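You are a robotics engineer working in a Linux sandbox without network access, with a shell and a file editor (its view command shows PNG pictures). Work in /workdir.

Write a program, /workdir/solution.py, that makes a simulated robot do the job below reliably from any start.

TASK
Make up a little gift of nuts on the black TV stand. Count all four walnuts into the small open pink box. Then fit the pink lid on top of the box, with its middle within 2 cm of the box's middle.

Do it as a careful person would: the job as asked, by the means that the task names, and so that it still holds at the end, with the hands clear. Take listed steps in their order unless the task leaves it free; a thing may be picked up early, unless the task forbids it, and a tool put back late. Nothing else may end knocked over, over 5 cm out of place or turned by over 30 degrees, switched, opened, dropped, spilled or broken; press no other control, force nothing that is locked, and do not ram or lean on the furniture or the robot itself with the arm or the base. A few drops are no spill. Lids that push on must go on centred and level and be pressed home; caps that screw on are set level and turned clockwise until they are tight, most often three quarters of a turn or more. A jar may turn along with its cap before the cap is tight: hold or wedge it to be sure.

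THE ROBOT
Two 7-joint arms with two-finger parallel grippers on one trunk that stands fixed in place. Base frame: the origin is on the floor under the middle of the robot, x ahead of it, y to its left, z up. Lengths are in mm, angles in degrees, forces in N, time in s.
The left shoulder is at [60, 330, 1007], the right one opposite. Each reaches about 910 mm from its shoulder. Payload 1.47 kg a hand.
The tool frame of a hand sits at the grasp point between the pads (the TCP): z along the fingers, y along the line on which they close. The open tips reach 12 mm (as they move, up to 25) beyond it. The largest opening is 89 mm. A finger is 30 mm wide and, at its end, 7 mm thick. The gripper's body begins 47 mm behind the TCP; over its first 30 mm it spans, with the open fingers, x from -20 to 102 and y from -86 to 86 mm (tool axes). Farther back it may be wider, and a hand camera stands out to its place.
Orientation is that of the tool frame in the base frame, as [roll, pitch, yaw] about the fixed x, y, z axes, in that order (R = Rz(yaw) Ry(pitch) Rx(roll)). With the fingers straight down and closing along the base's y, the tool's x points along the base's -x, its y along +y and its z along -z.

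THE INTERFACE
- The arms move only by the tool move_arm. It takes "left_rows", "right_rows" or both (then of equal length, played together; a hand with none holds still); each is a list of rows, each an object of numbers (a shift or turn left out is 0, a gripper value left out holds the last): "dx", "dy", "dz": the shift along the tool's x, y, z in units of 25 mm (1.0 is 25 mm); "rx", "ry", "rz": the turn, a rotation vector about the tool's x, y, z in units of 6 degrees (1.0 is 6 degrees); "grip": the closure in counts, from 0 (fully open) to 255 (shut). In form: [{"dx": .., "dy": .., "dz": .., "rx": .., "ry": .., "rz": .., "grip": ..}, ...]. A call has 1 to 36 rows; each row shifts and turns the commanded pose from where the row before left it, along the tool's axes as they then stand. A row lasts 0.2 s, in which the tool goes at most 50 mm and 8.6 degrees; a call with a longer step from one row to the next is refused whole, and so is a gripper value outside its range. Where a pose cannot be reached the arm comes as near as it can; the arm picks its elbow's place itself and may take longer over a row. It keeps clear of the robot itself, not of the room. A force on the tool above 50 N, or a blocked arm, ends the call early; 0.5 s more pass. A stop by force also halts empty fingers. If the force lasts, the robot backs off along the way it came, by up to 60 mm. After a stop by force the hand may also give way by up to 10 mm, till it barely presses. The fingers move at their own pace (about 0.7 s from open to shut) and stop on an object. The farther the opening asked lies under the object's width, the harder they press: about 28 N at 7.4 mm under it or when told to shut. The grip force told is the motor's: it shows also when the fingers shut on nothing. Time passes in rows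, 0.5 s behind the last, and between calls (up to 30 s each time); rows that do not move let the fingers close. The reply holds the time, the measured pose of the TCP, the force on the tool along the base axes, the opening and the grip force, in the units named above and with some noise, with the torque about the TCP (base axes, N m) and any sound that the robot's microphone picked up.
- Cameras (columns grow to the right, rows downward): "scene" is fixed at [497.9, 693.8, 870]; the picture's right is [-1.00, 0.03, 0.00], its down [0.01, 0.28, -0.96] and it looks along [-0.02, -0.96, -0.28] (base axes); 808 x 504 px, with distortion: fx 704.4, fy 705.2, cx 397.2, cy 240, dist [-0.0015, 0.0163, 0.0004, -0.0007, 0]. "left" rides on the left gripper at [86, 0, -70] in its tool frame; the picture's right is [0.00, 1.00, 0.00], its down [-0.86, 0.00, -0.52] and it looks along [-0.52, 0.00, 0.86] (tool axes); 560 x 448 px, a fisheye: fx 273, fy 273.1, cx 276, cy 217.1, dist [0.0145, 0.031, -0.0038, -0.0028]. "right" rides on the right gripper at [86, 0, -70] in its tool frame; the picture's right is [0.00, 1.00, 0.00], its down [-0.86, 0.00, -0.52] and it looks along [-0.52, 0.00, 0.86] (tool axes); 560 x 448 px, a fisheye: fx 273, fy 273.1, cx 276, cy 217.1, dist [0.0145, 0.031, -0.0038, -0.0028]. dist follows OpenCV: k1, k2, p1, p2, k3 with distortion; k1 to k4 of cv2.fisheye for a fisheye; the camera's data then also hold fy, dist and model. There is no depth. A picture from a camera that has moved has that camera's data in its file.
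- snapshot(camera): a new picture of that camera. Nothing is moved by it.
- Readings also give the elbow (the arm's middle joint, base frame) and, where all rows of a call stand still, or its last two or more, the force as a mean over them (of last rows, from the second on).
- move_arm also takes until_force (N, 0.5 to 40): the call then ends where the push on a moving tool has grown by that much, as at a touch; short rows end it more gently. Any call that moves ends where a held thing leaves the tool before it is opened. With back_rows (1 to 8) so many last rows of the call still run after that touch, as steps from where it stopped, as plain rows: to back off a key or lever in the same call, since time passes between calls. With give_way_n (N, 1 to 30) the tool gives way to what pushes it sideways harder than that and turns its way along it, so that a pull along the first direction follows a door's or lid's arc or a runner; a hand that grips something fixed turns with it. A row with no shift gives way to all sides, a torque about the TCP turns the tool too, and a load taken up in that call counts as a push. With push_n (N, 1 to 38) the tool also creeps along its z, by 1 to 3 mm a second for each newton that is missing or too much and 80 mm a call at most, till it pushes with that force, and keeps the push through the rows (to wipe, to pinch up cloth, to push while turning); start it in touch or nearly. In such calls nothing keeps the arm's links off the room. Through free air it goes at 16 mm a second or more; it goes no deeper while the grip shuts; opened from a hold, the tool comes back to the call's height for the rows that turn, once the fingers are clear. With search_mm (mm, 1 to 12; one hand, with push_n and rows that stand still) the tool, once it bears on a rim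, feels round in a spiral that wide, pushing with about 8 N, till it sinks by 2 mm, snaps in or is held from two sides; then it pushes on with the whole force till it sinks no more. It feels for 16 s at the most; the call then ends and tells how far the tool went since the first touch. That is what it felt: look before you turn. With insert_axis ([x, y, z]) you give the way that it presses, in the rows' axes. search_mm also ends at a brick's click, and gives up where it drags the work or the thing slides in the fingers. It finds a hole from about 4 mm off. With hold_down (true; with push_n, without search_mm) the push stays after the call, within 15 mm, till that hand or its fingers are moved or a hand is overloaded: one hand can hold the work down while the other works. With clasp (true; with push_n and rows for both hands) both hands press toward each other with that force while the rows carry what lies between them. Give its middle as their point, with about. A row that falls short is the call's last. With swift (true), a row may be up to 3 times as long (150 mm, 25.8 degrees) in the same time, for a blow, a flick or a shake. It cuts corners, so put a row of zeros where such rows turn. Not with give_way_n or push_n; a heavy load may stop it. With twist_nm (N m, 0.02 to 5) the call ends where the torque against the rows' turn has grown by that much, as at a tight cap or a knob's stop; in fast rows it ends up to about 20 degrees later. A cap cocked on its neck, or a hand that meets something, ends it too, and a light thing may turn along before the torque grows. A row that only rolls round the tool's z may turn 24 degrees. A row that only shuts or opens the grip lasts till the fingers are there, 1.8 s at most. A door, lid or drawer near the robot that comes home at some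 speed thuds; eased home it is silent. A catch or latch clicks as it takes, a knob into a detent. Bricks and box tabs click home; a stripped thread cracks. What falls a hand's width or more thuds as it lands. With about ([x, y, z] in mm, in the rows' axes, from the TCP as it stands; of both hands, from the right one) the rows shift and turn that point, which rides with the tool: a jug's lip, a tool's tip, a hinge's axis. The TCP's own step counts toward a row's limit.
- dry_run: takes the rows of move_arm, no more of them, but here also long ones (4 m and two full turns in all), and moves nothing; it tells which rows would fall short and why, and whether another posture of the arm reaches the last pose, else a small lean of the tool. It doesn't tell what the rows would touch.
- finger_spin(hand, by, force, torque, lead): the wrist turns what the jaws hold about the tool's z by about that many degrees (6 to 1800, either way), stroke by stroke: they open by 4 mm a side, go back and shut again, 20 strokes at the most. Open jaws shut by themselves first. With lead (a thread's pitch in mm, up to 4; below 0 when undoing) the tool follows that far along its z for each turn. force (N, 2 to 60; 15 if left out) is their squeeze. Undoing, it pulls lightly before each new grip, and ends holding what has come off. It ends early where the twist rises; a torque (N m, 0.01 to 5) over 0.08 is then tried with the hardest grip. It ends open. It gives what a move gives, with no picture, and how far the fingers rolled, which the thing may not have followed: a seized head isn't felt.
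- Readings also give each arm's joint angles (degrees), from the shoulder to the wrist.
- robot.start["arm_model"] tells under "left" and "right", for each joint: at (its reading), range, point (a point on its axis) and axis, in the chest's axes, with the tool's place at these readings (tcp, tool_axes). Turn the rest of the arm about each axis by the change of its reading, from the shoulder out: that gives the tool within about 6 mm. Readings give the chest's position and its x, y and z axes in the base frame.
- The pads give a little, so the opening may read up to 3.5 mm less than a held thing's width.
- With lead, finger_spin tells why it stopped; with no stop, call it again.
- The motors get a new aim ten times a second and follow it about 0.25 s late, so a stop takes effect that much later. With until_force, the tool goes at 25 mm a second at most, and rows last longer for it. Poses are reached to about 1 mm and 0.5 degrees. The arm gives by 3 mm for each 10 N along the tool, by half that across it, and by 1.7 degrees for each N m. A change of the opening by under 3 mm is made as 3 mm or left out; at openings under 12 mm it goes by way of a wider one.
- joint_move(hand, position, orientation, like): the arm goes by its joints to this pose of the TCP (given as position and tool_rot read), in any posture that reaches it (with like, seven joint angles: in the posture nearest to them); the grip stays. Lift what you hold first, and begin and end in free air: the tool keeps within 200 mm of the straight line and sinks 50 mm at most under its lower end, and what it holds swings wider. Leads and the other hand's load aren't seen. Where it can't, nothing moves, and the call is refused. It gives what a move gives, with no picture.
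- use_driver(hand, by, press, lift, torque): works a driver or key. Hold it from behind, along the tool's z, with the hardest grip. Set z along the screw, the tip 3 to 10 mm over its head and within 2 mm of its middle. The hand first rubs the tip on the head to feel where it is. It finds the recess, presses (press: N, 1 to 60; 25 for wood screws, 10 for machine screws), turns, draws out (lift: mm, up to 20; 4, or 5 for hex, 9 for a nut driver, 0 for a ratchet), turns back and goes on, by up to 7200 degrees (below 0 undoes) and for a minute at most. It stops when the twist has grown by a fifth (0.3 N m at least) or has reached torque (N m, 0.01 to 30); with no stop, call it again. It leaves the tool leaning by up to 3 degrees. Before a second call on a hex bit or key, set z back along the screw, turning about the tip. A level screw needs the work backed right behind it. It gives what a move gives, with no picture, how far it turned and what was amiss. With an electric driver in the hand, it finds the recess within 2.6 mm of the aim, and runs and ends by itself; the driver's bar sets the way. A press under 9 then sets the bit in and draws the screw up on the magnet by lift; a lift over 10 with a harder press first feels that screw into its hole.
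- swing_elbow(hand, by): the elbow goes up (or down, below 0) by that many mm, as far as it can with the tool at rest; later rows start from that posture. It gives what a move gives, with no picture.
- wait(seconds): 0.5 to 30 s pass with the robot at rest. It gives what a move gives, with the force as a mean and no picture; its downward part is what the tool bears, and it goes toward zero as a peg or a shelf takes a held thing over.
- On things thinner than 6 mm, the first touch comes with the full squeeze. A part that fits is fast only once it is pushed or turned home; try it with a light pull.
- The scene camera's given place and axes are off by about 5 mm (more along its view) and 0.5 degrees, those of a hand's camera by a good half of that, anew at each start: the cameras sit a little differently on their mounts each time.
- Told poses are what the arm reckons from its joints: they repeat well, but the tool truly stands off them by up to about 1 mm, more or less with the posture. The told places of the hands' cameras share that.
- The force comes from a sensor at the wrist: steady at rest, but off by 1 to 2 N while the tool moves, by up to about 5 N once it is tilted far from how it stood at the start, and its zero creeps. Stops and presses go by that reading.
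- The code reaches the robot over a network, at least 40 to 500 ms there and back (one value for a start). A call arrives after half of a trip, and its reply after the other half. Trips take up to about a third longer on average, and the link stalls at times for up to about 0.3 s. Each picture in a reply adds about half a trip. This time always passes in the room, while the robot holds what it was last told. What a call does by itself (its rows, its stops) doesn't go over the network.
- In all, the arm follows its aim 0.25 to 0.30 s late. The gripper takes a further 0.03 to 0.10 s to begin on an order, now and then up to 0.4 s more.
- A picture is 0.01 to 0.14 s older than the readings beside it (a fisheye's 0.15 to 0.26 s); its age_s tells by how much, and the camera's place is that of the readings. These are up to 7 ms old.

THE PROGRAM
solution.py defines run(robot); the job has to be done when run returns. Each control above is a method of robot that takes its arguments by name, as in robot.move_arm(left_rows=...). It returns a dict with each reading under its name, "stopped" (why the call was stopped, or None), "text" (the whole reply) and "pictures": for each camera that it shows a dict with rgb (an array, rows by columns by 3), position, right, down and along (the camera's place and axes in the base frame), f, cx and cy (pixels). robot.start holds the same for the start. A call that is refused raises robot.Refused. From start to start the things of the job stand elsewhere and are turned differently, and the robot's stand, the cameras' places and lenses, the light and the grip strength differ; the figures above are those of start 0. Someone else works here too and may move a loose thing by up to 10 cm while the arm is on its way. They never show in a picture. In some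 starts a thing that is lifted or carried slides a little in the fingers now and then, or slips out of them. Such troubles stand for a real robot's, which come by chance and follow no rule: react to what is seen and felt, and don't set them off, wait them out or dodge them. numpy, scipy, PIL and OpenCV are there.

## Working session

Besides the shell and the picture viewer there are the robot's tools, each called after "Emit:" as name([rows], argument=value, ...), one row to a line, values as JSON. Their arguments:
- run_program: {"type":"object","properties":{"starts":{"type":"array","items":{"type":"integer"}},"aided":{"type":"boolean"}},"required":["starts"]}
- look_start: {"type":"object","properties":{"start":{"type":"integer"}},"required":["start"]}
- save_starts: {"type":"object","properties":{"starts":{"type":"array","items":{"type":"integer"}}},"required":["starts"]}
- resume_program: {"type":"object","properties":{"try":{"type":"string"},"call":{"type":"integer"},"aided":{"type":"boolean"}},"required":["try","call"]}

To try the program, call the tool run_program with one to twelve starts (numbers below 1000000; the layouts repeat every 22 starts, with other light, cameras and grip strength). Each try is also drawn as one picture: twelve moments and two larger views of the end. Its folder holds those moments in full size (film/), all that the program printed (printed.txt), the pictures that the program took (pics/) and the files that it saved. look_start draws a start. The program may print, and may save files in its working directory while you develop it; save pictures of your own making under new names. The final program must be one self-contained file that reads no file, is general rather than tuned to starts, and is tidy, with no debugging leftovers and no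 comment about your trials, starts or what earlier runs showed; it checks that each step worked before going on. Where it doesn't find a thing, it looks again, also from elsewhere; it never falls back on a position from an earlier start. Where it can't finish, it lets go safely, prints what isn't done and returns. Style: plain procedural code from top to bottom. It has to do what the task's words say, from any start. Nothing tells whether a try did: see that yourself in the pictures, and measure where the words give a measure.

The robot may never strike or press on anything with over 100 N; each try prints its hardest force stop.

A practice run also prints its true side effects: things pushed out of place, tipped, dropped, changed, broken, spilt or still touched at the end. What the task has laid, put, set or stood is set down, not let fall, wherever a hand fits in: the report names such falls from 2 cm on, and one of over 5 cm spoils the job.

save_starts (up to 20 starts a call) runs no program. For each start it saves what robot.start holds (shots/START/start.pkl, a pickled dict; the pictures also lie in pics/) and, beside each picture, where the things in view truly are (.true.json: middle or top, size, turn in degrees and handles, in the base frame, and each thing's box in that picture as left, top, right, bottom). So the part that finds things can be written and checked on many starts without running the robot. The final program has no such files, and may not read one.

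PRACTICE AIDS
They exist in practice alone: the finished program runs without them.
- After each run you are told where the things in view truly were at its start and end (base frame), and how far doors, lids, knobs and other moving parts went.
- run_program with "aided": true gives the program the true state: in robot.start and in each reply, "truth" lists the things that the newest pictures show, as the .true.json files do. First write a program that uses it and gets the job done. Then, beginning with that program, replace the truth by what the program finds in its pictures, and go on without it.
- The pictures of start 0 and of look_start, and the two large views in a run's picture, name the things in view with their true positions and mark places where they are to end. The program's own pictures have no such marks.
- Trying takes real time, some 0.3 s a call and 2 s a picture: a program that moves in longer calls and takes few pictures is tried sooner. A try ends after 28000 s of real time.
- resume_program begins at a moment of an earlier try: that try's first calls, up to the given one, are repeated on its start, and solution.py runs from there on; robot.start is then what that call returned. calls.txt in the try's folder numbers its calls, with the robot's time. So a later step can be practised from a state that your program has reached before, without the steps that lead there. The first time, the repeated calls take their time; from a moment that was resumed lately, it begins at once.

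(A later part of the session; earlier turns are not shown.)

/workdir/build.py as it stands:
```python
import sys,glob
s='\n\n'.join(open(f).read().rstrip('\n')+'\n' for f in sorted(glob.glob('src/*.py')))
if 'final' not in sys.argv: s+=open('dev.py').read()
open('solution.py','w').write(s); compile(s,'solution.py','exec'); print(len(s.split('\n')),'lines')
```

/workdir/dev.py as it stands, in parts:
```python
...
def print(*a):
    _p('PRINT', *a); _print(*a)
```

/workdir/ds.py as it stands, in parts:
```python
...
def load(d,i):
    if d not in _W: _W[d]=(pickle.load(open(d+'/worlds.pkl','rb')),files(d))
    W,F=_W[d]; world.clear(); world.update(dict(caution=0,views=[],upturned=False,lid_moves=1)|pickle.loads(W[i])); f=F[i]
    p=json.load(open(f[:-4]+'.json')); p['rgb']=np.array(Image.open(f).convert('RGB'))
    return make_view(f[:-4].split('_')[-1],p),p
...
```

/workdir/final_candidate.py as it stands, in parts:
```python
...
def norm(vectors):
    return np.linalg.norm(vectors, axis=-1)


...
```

View /workdir/m1.png

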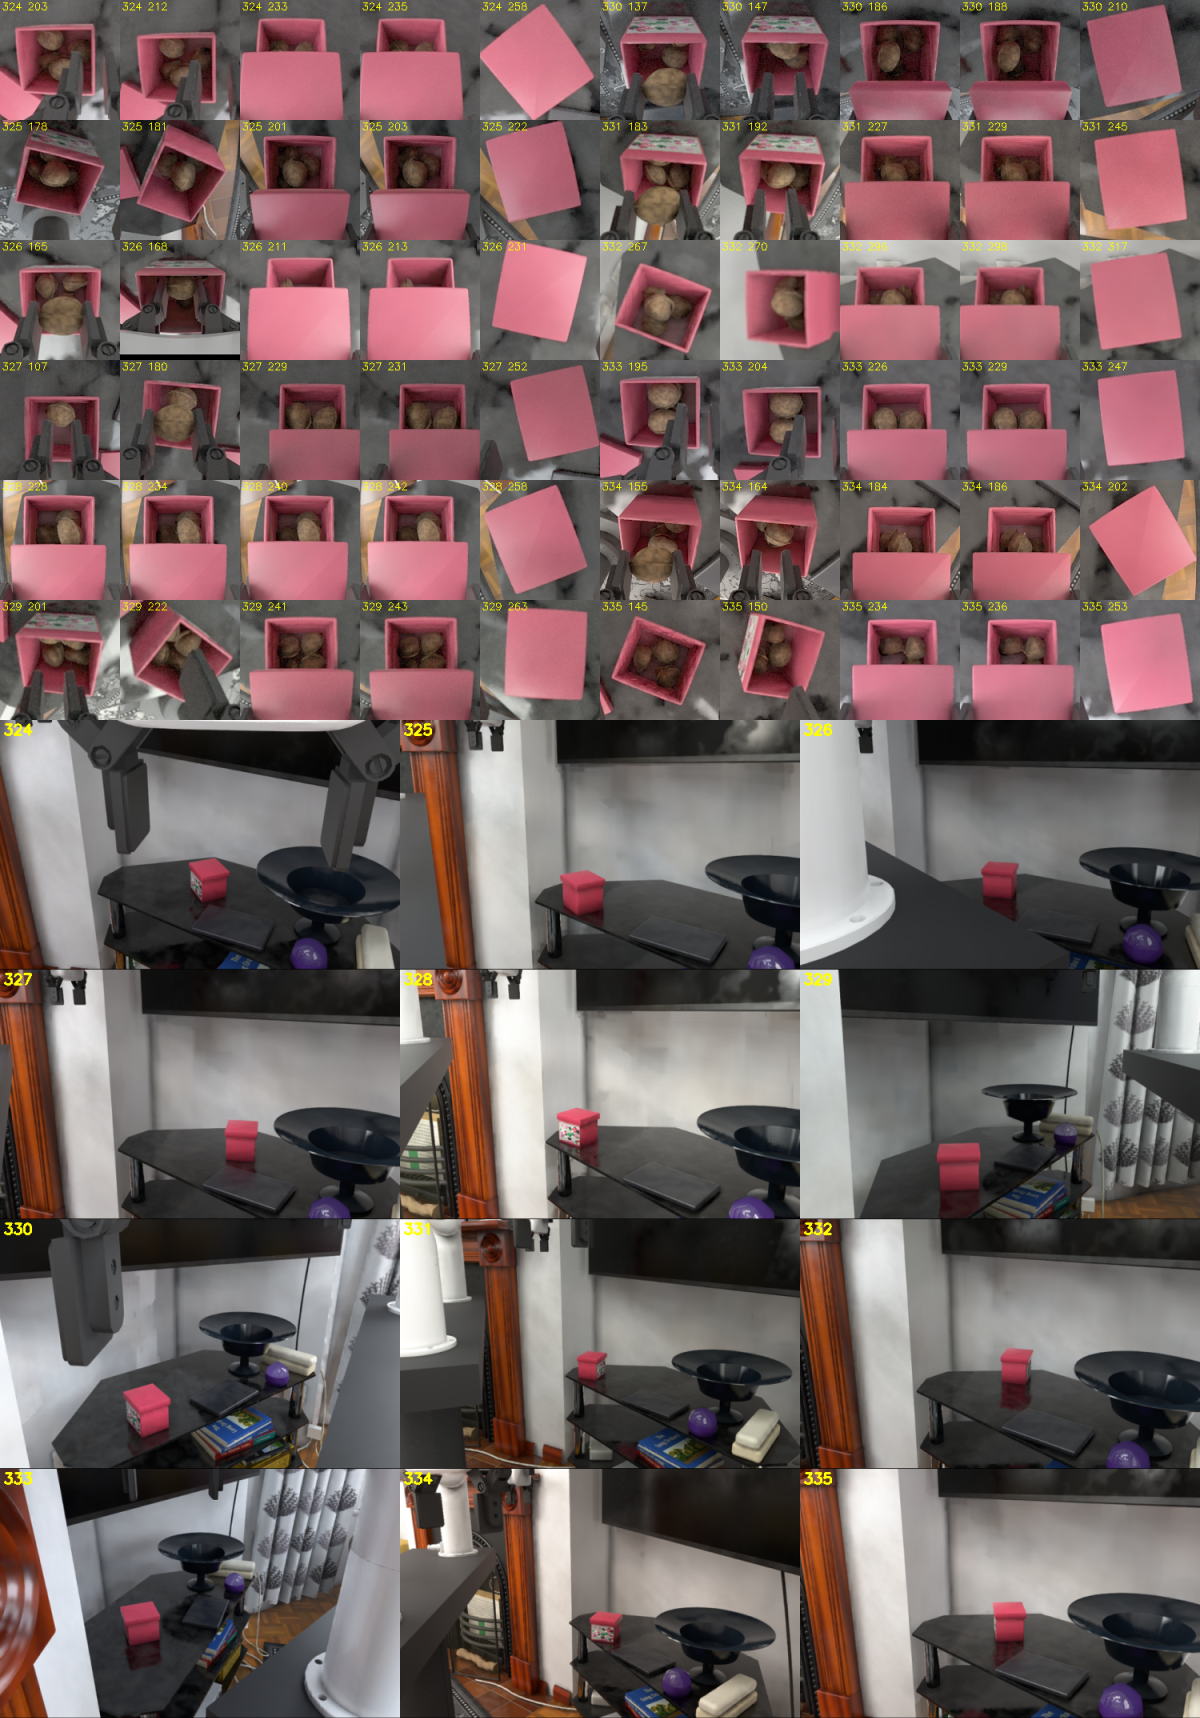

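```bash
cd /workdir && cat > t50.py <<'EOF'
import json, numpy as np, cv2
def proj(c, P):
    R = np.array([c['right'],c['down'],c['along']]); l = (np.array(P,float)-c['position'])@R.T
    r = np.hypot(l[:,0],l[:,1]); th = np.arctan2(r,l[:,2]); k=c['dist']
    return np.array([c['cx'],c['cy']]) + c['f']*(th*(1+k[0]*th**2+k[1]*th**4+k[2]*th**6+k[3]*th**8)/r)[:,None]*l[:,:2]
def rect(x,y,a,z,w,h):
    a=np.radians(a); c=np.array([(1,1),(1,-1),(-1,-1),(-1,1)])*(w/2,h/2)
    return np.column_stack([c@np.array([[np.cos(a),np.sin(a)],[-np.sin(a),np.cos(a)]])+(x,y), [z]*4])
def tile(s,n,rects,span=110):
    c=json.load(open(f'runs/039_start{s}/pics/{n:03d}_left.json')); im=cv2.imread(f'runs/039_start{s}/pics/{n:03d}_left.png')
    for r,col in zip(rects,((0,255,0),(255,255,0))): cv2.polylines(im,[proj(c,r).astype(np.int32)],True,col,1)
    m=rects[0].mean(0); uv=proj(c,[m])[0]; r=c['f']*span/np.linalg.norm(m-c['position'])
    t=cv2.warpAffine(im,np.array([[90/r,0,90-90/r*uv[0]],[0,90/r,90-90/r*uv[1]]]),(180,180))
    cv2.putText(t,'%d %d'%(s,n),(2,12),0,0.45,(0,255,255),1); return t
B=[rect(651,92,51,536,82,72),rect(680,81,53,536,82,72)]
T=[tile(327,n,B) for n in (34,65,97,134,146,156,164,167,180,192,196,202,208,229,252,281)]
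T+=[tile(328,n,[rect(683,164,-10,476,90,80)],170) for n in (166,173,185,192,196,199,206,213)]
T+=[tile(332,n,[rect(620,113,-117,476,90,80)],170) for n in (236,244,253,261,267,270,274,277)]
cv2.imwrite('m1.png',np.vstack([np.hstack(T[i:i+8]) for i in range(0,32,8)]))
EOF
python t50.py
```

```text
(no output)
```

View /workdir/m1.png

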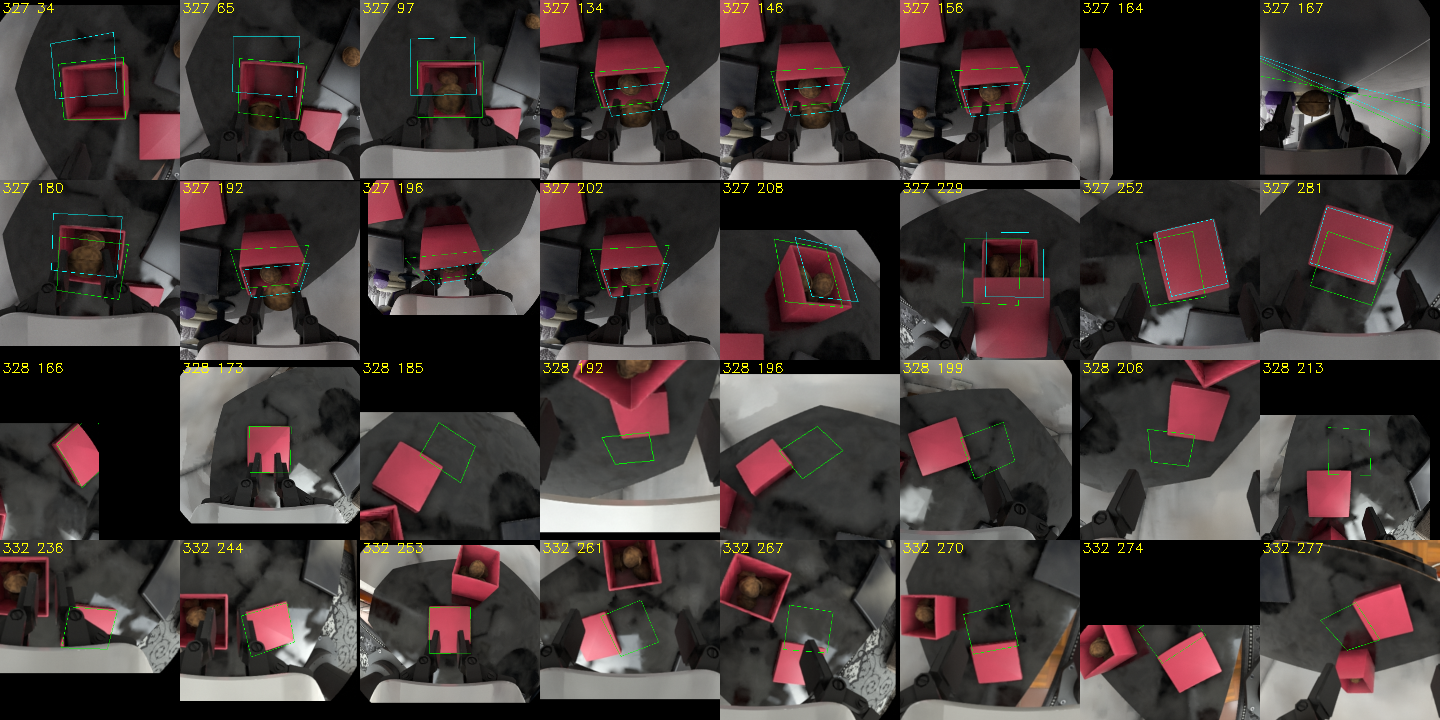

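```bash
cd /workdir && python build.py
```

```text
2020 lines
```

Emit:
run_program(starts=[327], aided=true)

```text
start 327: the program ran to its end; ended at 416 s after 218 calls; force stops 0; side effects: none; picture: runs/040_start327/film.png
truly, at the start (base frame, mm): walnut middle [643.0, -120.0, 487.0], turned -135.0 degrees; bead box middle [651.0, 92.0, 498.0], turned 51.0 degrees; walnut middle [580.0, -113.0, 487.0], turned -135.0 degrees; walnut middle [615.0, -49.0, 487.0], turned -135.0 degrees; walnut middle [568.0, -26.0, 487.0], turned 67.0 degrees; bead box lid middle [519.0, 72.0, 468.0], turned 140.0 degrees; pedestal bowl middle [747.0, -199.0, 537.0], turned -69.0 degrees; glass paperweight middle [639.0, -257.0, 491.0], turned -69.0 degrees; old telephone handset middle [729.0, -346.0, 504.0], turned -57.0 degrees; tablet case middle [598.0, -75.0, 466.0], turned -61.0 degrees; slim telephone middle [729.0, -346.0, 475.0], turned -57.0 degrees
truly, at the end (base frame, mm): bead box middle [656.0, 99.0, 498.0], turned 51.0 degrees; bead box lid middle [656.0, 99.0, 532.0], turned -129.0 degrees; small photo frame middle [180.0, 559.0, 1096.0], turned -45.0 degrees
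truly, parts that move: disc tray slides from 0 (shut) to 135 (open) mm: 0 at the start, 0 to 0 on the way, 0 at the end
Done: the walnuts are in the box and the lid is pressed home.
```

```bash
cd /workdir && cp final_candidate.py solution.py && awk '/> box_nut/{n++; on=(n>=3)} /> (shift_next_nut|put_lid_on)/{on=0} on' runs/040_start327/log.txt | grep -vE "plan_route|track lid|track_nuts|= look" | sed 's/   */ /g' | cut -c1-175
```

```text
 199.7 > box_nut left
 199.7 > approach put a walnut into the box left cost 46 end (645.8 99.1 529.0 | y141.6 p20.0 r170.0)
 217.3 = track box True (651.9 90.8 460.0 | y51.5 p-0.0 r-0.0) TRUE [651.0, 92.0, 498.0] y51.0 t0 
 222.2 = move False 3 want [646.3 98.6 529. ] at (646.7 99.6 529.1 | y141.5 p20.3 r169.9) F [0.3, 0.6, -0.1] gap 33.2 
 223.6 = track box False (651.9 90.8 460.0 | y51.5 p-0.0 r-0.0) TRUE [651.0, 92.0, 498.0] y51.0 t0 
 226.0 = set_gap 39 -> 39.2 
 228.3 = move False want [634.5 101. 590. ] at (634.2 100.5 589.9 | y141.5 p19.9 r170.0) F [0.6, 0.6, -0.2] gap 39.2 
 229.7 = set_gap 16 -> 15.9 
 231.2 = track box True (652.9 91.7 460.0 | y51.4 p-0.0 r-0.0) TRUE [652.0, 93.0, 498.0] y51.0 t0 
 256.0 > box_nut left
 256.0 > approach put a walnut into the box left cost 31 end (657.1 91.6 531.3 | y-38.6 p-20.0 r-170.0)
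 271.2 = track box True (652.2 93.0 460.0 | y51.7 p-0.0 r-0.0) TRUE [652.0, 93.0, 498.0] y51.0 t0 
 276.3 = move False 3 want [656.5 92.9 531.3] at (656.5 93.2 531.0 | y-38.3 p-19.9 r-170.4) F [0.0, 0.6, -0.2] gap 33.2 
 277.8 = track box True (651.9 93.7 460.0 | y51.7 p-0.0 r-0.0) TRUE [652.0, 93.0, 498.0] y51.0 t0 
 280.0 = set_gap 39 -> 39.6 
 281.9 = move False want [645.7 95. 587.3] at (645.1 95.6 587.3 | y-38.5 p-20.3 r-169.7) F [0.5, 0.5, 0.1] gap 40.0 
 283.3 = set_gap 16 -> 15.6 
 284.9 = track box True (652.8 94.1 460.0 | y51.6 p-0.0 r-0.0) TRUE [652.0, 94.0, 498.0] y52.0 t0 
```

```bash
cd /workdir && cat >> t50.py <<'EOF'
T=[]
for n in (134,140,146,151,156,180,192,196):
    c=json.load(open(f'runs/039_start327/pics/{n:03d}_left.json')); im=cv2.imread(f'runs/039_start327/pics/{n:03d}_left.png')
    im=(255*(im/255.)**0.6).astype(np.uint8)
    cv2.polylines(im,[proj(c,B[0]).astype(np.int32)],True,(0,255,0),1)
    t=im[40:380,110:450].copy(); cv2.putText(t,str(n),(2,14),0,0.5,(0,255,255),1); T.append(t); print(n,c['position'],c['along'])
cv2.imwrite('m1.png',np.vstack([np.hstack(T[:4]),np.hstack(T[4:])]))
EOF
python t50.py; awk '$1>=105 && $1<=175 {printf "%s:%s:%s ", $1,$2,substr($4,1,5)}' runs/039_start327/calls.txt
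```

```text
134 [546.3, 157.0, 626.0] [0.6967, -0.3651, -0.6176]
140 [560.2, 147.7, 625.6] [0.6949, -0.3731, -0.6148]
146 [549.2, 152.8, 625.0] [0.702, -0.3611, -0.6138]
151 [565.4, 149.4, 574.3] [0.7071, -0.3645, -0.6059]
156 [552.2, 151.6, 625.2] [0.7016, -0.3606, -0.6145]
180 [685.7, 49.4, 686.8] [0.032, 0.1628, -0.9861]
192 [559.6, 149.4, 627.0] [0.699, -0.3642, -0.6154]
196 [569.9, 144.8, 572.5] [0.7015, -0.3581, -0.6162]
105:212.4:joint 106:213.9:wait 107:214.3:snaps 108:218.7:move_ 109:220.7:move_ 110:223.9:joint 111:225.4:wait 112:225.8:snaps 113:229.6:move_ 114:231.1:move_ 115:234.3:joint 116:235.7:wait 117:236.1:snaps 118:240.8:move_ 119:242.0:move_ 120:243.4:wait 121:243.8:snaps 122:245.7:move_ 123:247.5:move_ 124:249.2:move_ 125:250.7:wait 126:251.1:snaps 127:255.9:joint 128:257.4:joint 129:258.9:joint 130:260.4:joint 131:261.9:move_ 132:263.3:wait 133:263.8:snaps 134:268.7:move_ 135:270.2:wait 136:270.6:snaps 137:272.2:move_ 138:274.7:move_ 139:278.0:joint 140:279.6:joint 141:281.3:joint 142:282.8:joint 143:284.3:joint 144:285.8:joint 145:287.3:joint 146:288.7:wait 147:289.2:snaps 148:292.9:move_ 149:294.6:move_ 150:297.9:joint 151:299.5:joint 152:301.2:joint 153:302.8:joint 154:304.9:joint 155:306.6:joint 156:308.3:joint 157:309.7:wait 158:310.2:snaps 159:315.0:move_ 160:316.3:move_ 161:317.7:wait 162:318.2:snaps 163:320.0:move_ 164:322.1:move_ 165:323.6:move_ 166:325.0:wait 167:325.4:snaps 168:329.2:joint 169:331.0:joint 170:332.7:joint 171:335.1:joint 172:336.5:wait 173:337.0:snaps 174:339.5:joint 175:341.6:joint 
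```

View /workdir/m1.png

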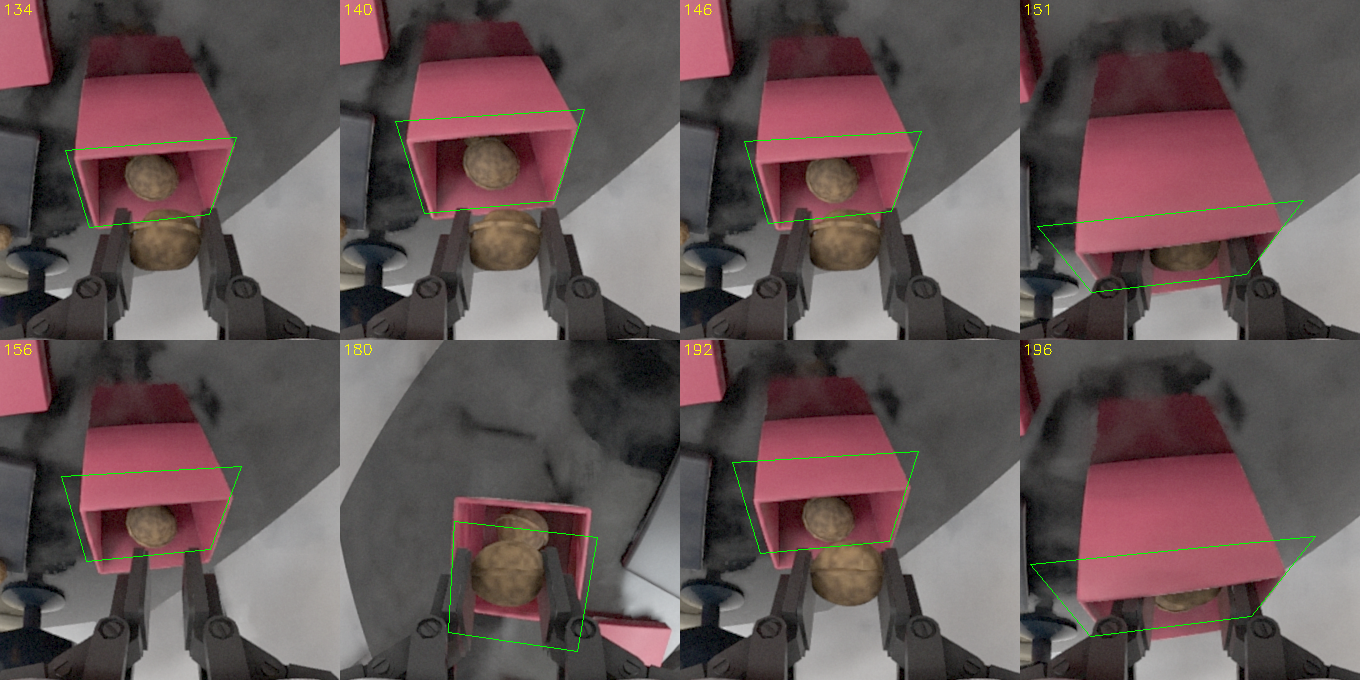

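```bash
cd /workdir && md5sum solution.py runs/039_start335/solution.py runs/038_start312/solution.py && grep -cE "open\(|pickle|truth" solution.py
```

```text
34e6c97440ba6fa0627a736679f12fed  solution.py
34e6c97440ba6fa0627a736679f12fed  runs/039_start335/solution.py
34e6c97440ba6fa0627a736679f12fed  runs/038_start312/solution.py
0
```

Emit:
run_program(starts=[336,337])

```text
start 336: the program ran to its end; ended at 332 s after 232 calls; force stops 0; side effects: none; picture: runs/041_start336/film.png
truly, at the start (base frame, mm): walnut middle [714.0, -49.0, 487.0], turned -135.0 degrees; bead box middle [588.0, 190.0, 498.0], turned 24.0 degrees; walnut middle [651.0, -42.0, 487.0], turned -135.0 degrees; walnut middle [686.0, 21.0, 487.0], turned -135.0 degrees; walnut middle [629.0, 35.0, 487.0], turned -135.0 degrees; bead box lid middle [705.0, 309.0, 468.0], turned 0.0 degrees; glass paperweight middle [710.0, -186.0, 491.0], turned -69.0 degrees; pedestal bowl middle [818.0, -129.0, 537.0], turned -69.0 degrees; old telephone handset middle [799.0, -275.0, 504.0], turned -57.0 degrees; slim telephone middle [799.0, -275.0, 475.0], turned -57.0 degrees; tablet case middle [669.0, -4.0, 466.0], turned -61.0 degrees
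truly, at the end (base frame, mm): bead box middle [595.0, 196.0, 498.0], turned 19.0 degrees; bead box lid middle [595.0, 197.0, 532.0], turned 19.0 degrees
truly, parts that move: disc tray slides from 0 (shut) to 135 (open) mm: 0 at the start, 0 to 0 on the way, 0 at the end
Done: the walnuts are in the box and the lid is pressed home.

start 337: the program ran to its end; ended at 391 s after 266 calls; force stops 0; side effects: none; picture: runs/041_start337/film.png
truly, at the start (base frame, mm): walnut middle [679.0, -155.0, 487.0], turned -135.0 degrees; bead box middle [488.0, 190.0, 498.0], turned 45.0 degrees; walnut middle [615.0, -148.0, 487.0], turned -135.0 degrees; walnut middle [651.0, -85.0, 487.0], turned -135.0 degrees; walnut middle [594.0, -71.0, 487.0], turned -135.0 degrees; bead box lid middle [721.0, 174.0, 468.0], turned 56.0 degrees; glass paperweight middle [674.0, -292.0, 491.0], turned -69.0 degrees; pedestal bowl middle [783.0, -235.0, 537.0], turned -69.0 degrees; tablet case middle [633.0, -110.0, 466.0], turned -61.0 degrees; old telephone handset middle [764.0, -381.0, 504.0], turned -57.0 degrees; slim telephone middle [764.0, -381.0, 475.0], turned -57.0 degrees
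truly, at the end (base frame, mm): bead box middle [554.0, 186.0, 498.0], turned 45.0 degrees; bead box lid middle [555.0, 186.0, 532.0], turned 45.0 degrees
truly, parts that move: disc tray slides from 0 (shut) to 135 (open) mm: 0 at the start, 0 to 0 on the way, 0 at the end
Done: the walnuts are in the box and the lid is pressed home.
```

```bash
cd /workdir && python - <<'EOF'
import cv2, numpy as np
ims=[cv2.resize(cv2.imread(f'runs/041_start{s}/film.png'),None,fx=.6,fy=.6,interpolation=cv2.INTER_AREA) for s in (336,337)]
h=min(i.shape[0] for i in ims); cv2.imwrite('m1.png',np.hstack([i[:h] for i in ims]))
EOF
cat runs/038_*/printed.txt runs/039_*/printed.txt runs/041_*/printed.txt | sort | uniq -c; grep -l "not where" runs/038_*/printed.txt runs/039_*/printed.txt runs/041_*/printed.txt | wc -l; md5sum solution.py
```

```text
     26 Done: the walnuts are in the box and the lid is pressed home.
      1 Setback: no hand can get there to lay the lid on the box.
      2 Setback: the fingers missed the lid.
      7 Setback: the lid is not where it was.
7
34e6c97440ba6fa0627a736679f12fed  solution.py
```

View /workdir/m1.png

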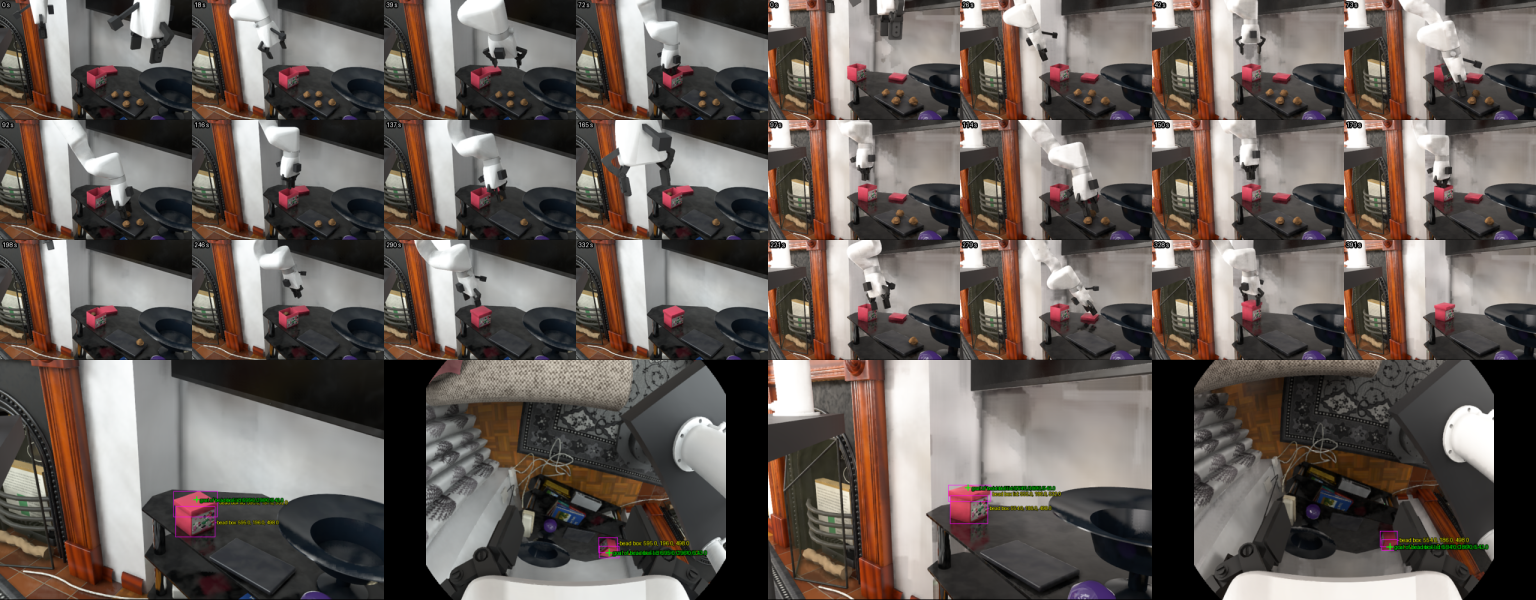

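```bash
cd /workdir && python - <<'EOF'
src=open('t50.py').read().split('B=[')[0].replace('039_','041_')
exec(src)
import glob
ns=[int(f.split('/')[-1][:3]) for f in sorted(glob.glob('runs/041_start337/pics/*_left.png'))][:6]
B=[rect(488,190,45,536,82,72),rect(554,186,45,536,82,72)]
cv2.imwrite('m1.png',cv2.resize(np.hstack([tile(337,n,B,150) for n in ns]),None,fx=1.3,fy=1.3))
for n in ns: print(n, json.load(open(f'runs/041_start337/pics/{n:03d}_left.json'))['position'])
EOF
head -22 runs/041_start337/calls.txt | awk '{printf "%s:%s ", $2,$4}'
```

```text
0 [273.5, 153.6, 902.9]
16 [487.1, 192.4, 710.7]
24 [504.0, 87.4, 681.8]
30 [549.5, 178.0, 710.6]
35 [528.1, 280.3, 682.3]
42 [637.9, -113.3, 778.1]
6.5:joint_move 8.0:joint_move 9.4:joint_move 10.8:joint_move 12.8:joint_move 14.5:joint_move 15.3:move_arm 17.2:joint_move 19.0:joint_move 20.8:joint_move 22.6:joint_move 23.7:wait 23.7:snapshot 25.8:joint_move 27.3:joint_move 29.1:joint_move 30.5:joint_move 31.6:wait 31.7:snapshot 34.1:joint_move 35.4:joint_move 36.7:joint_move 
```

View /workdir/m1.png

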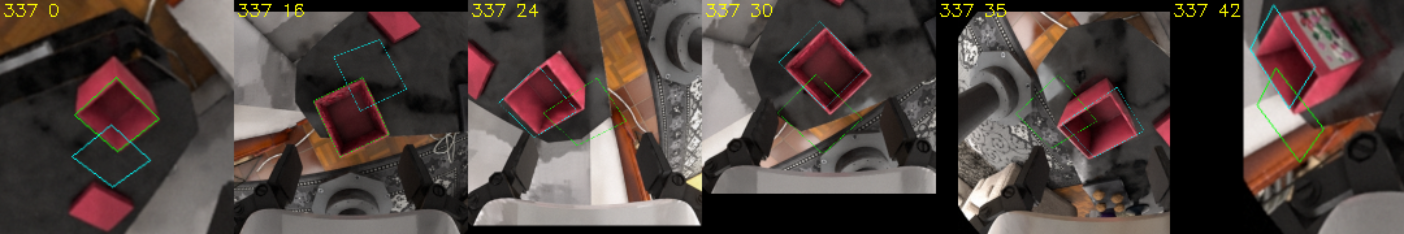

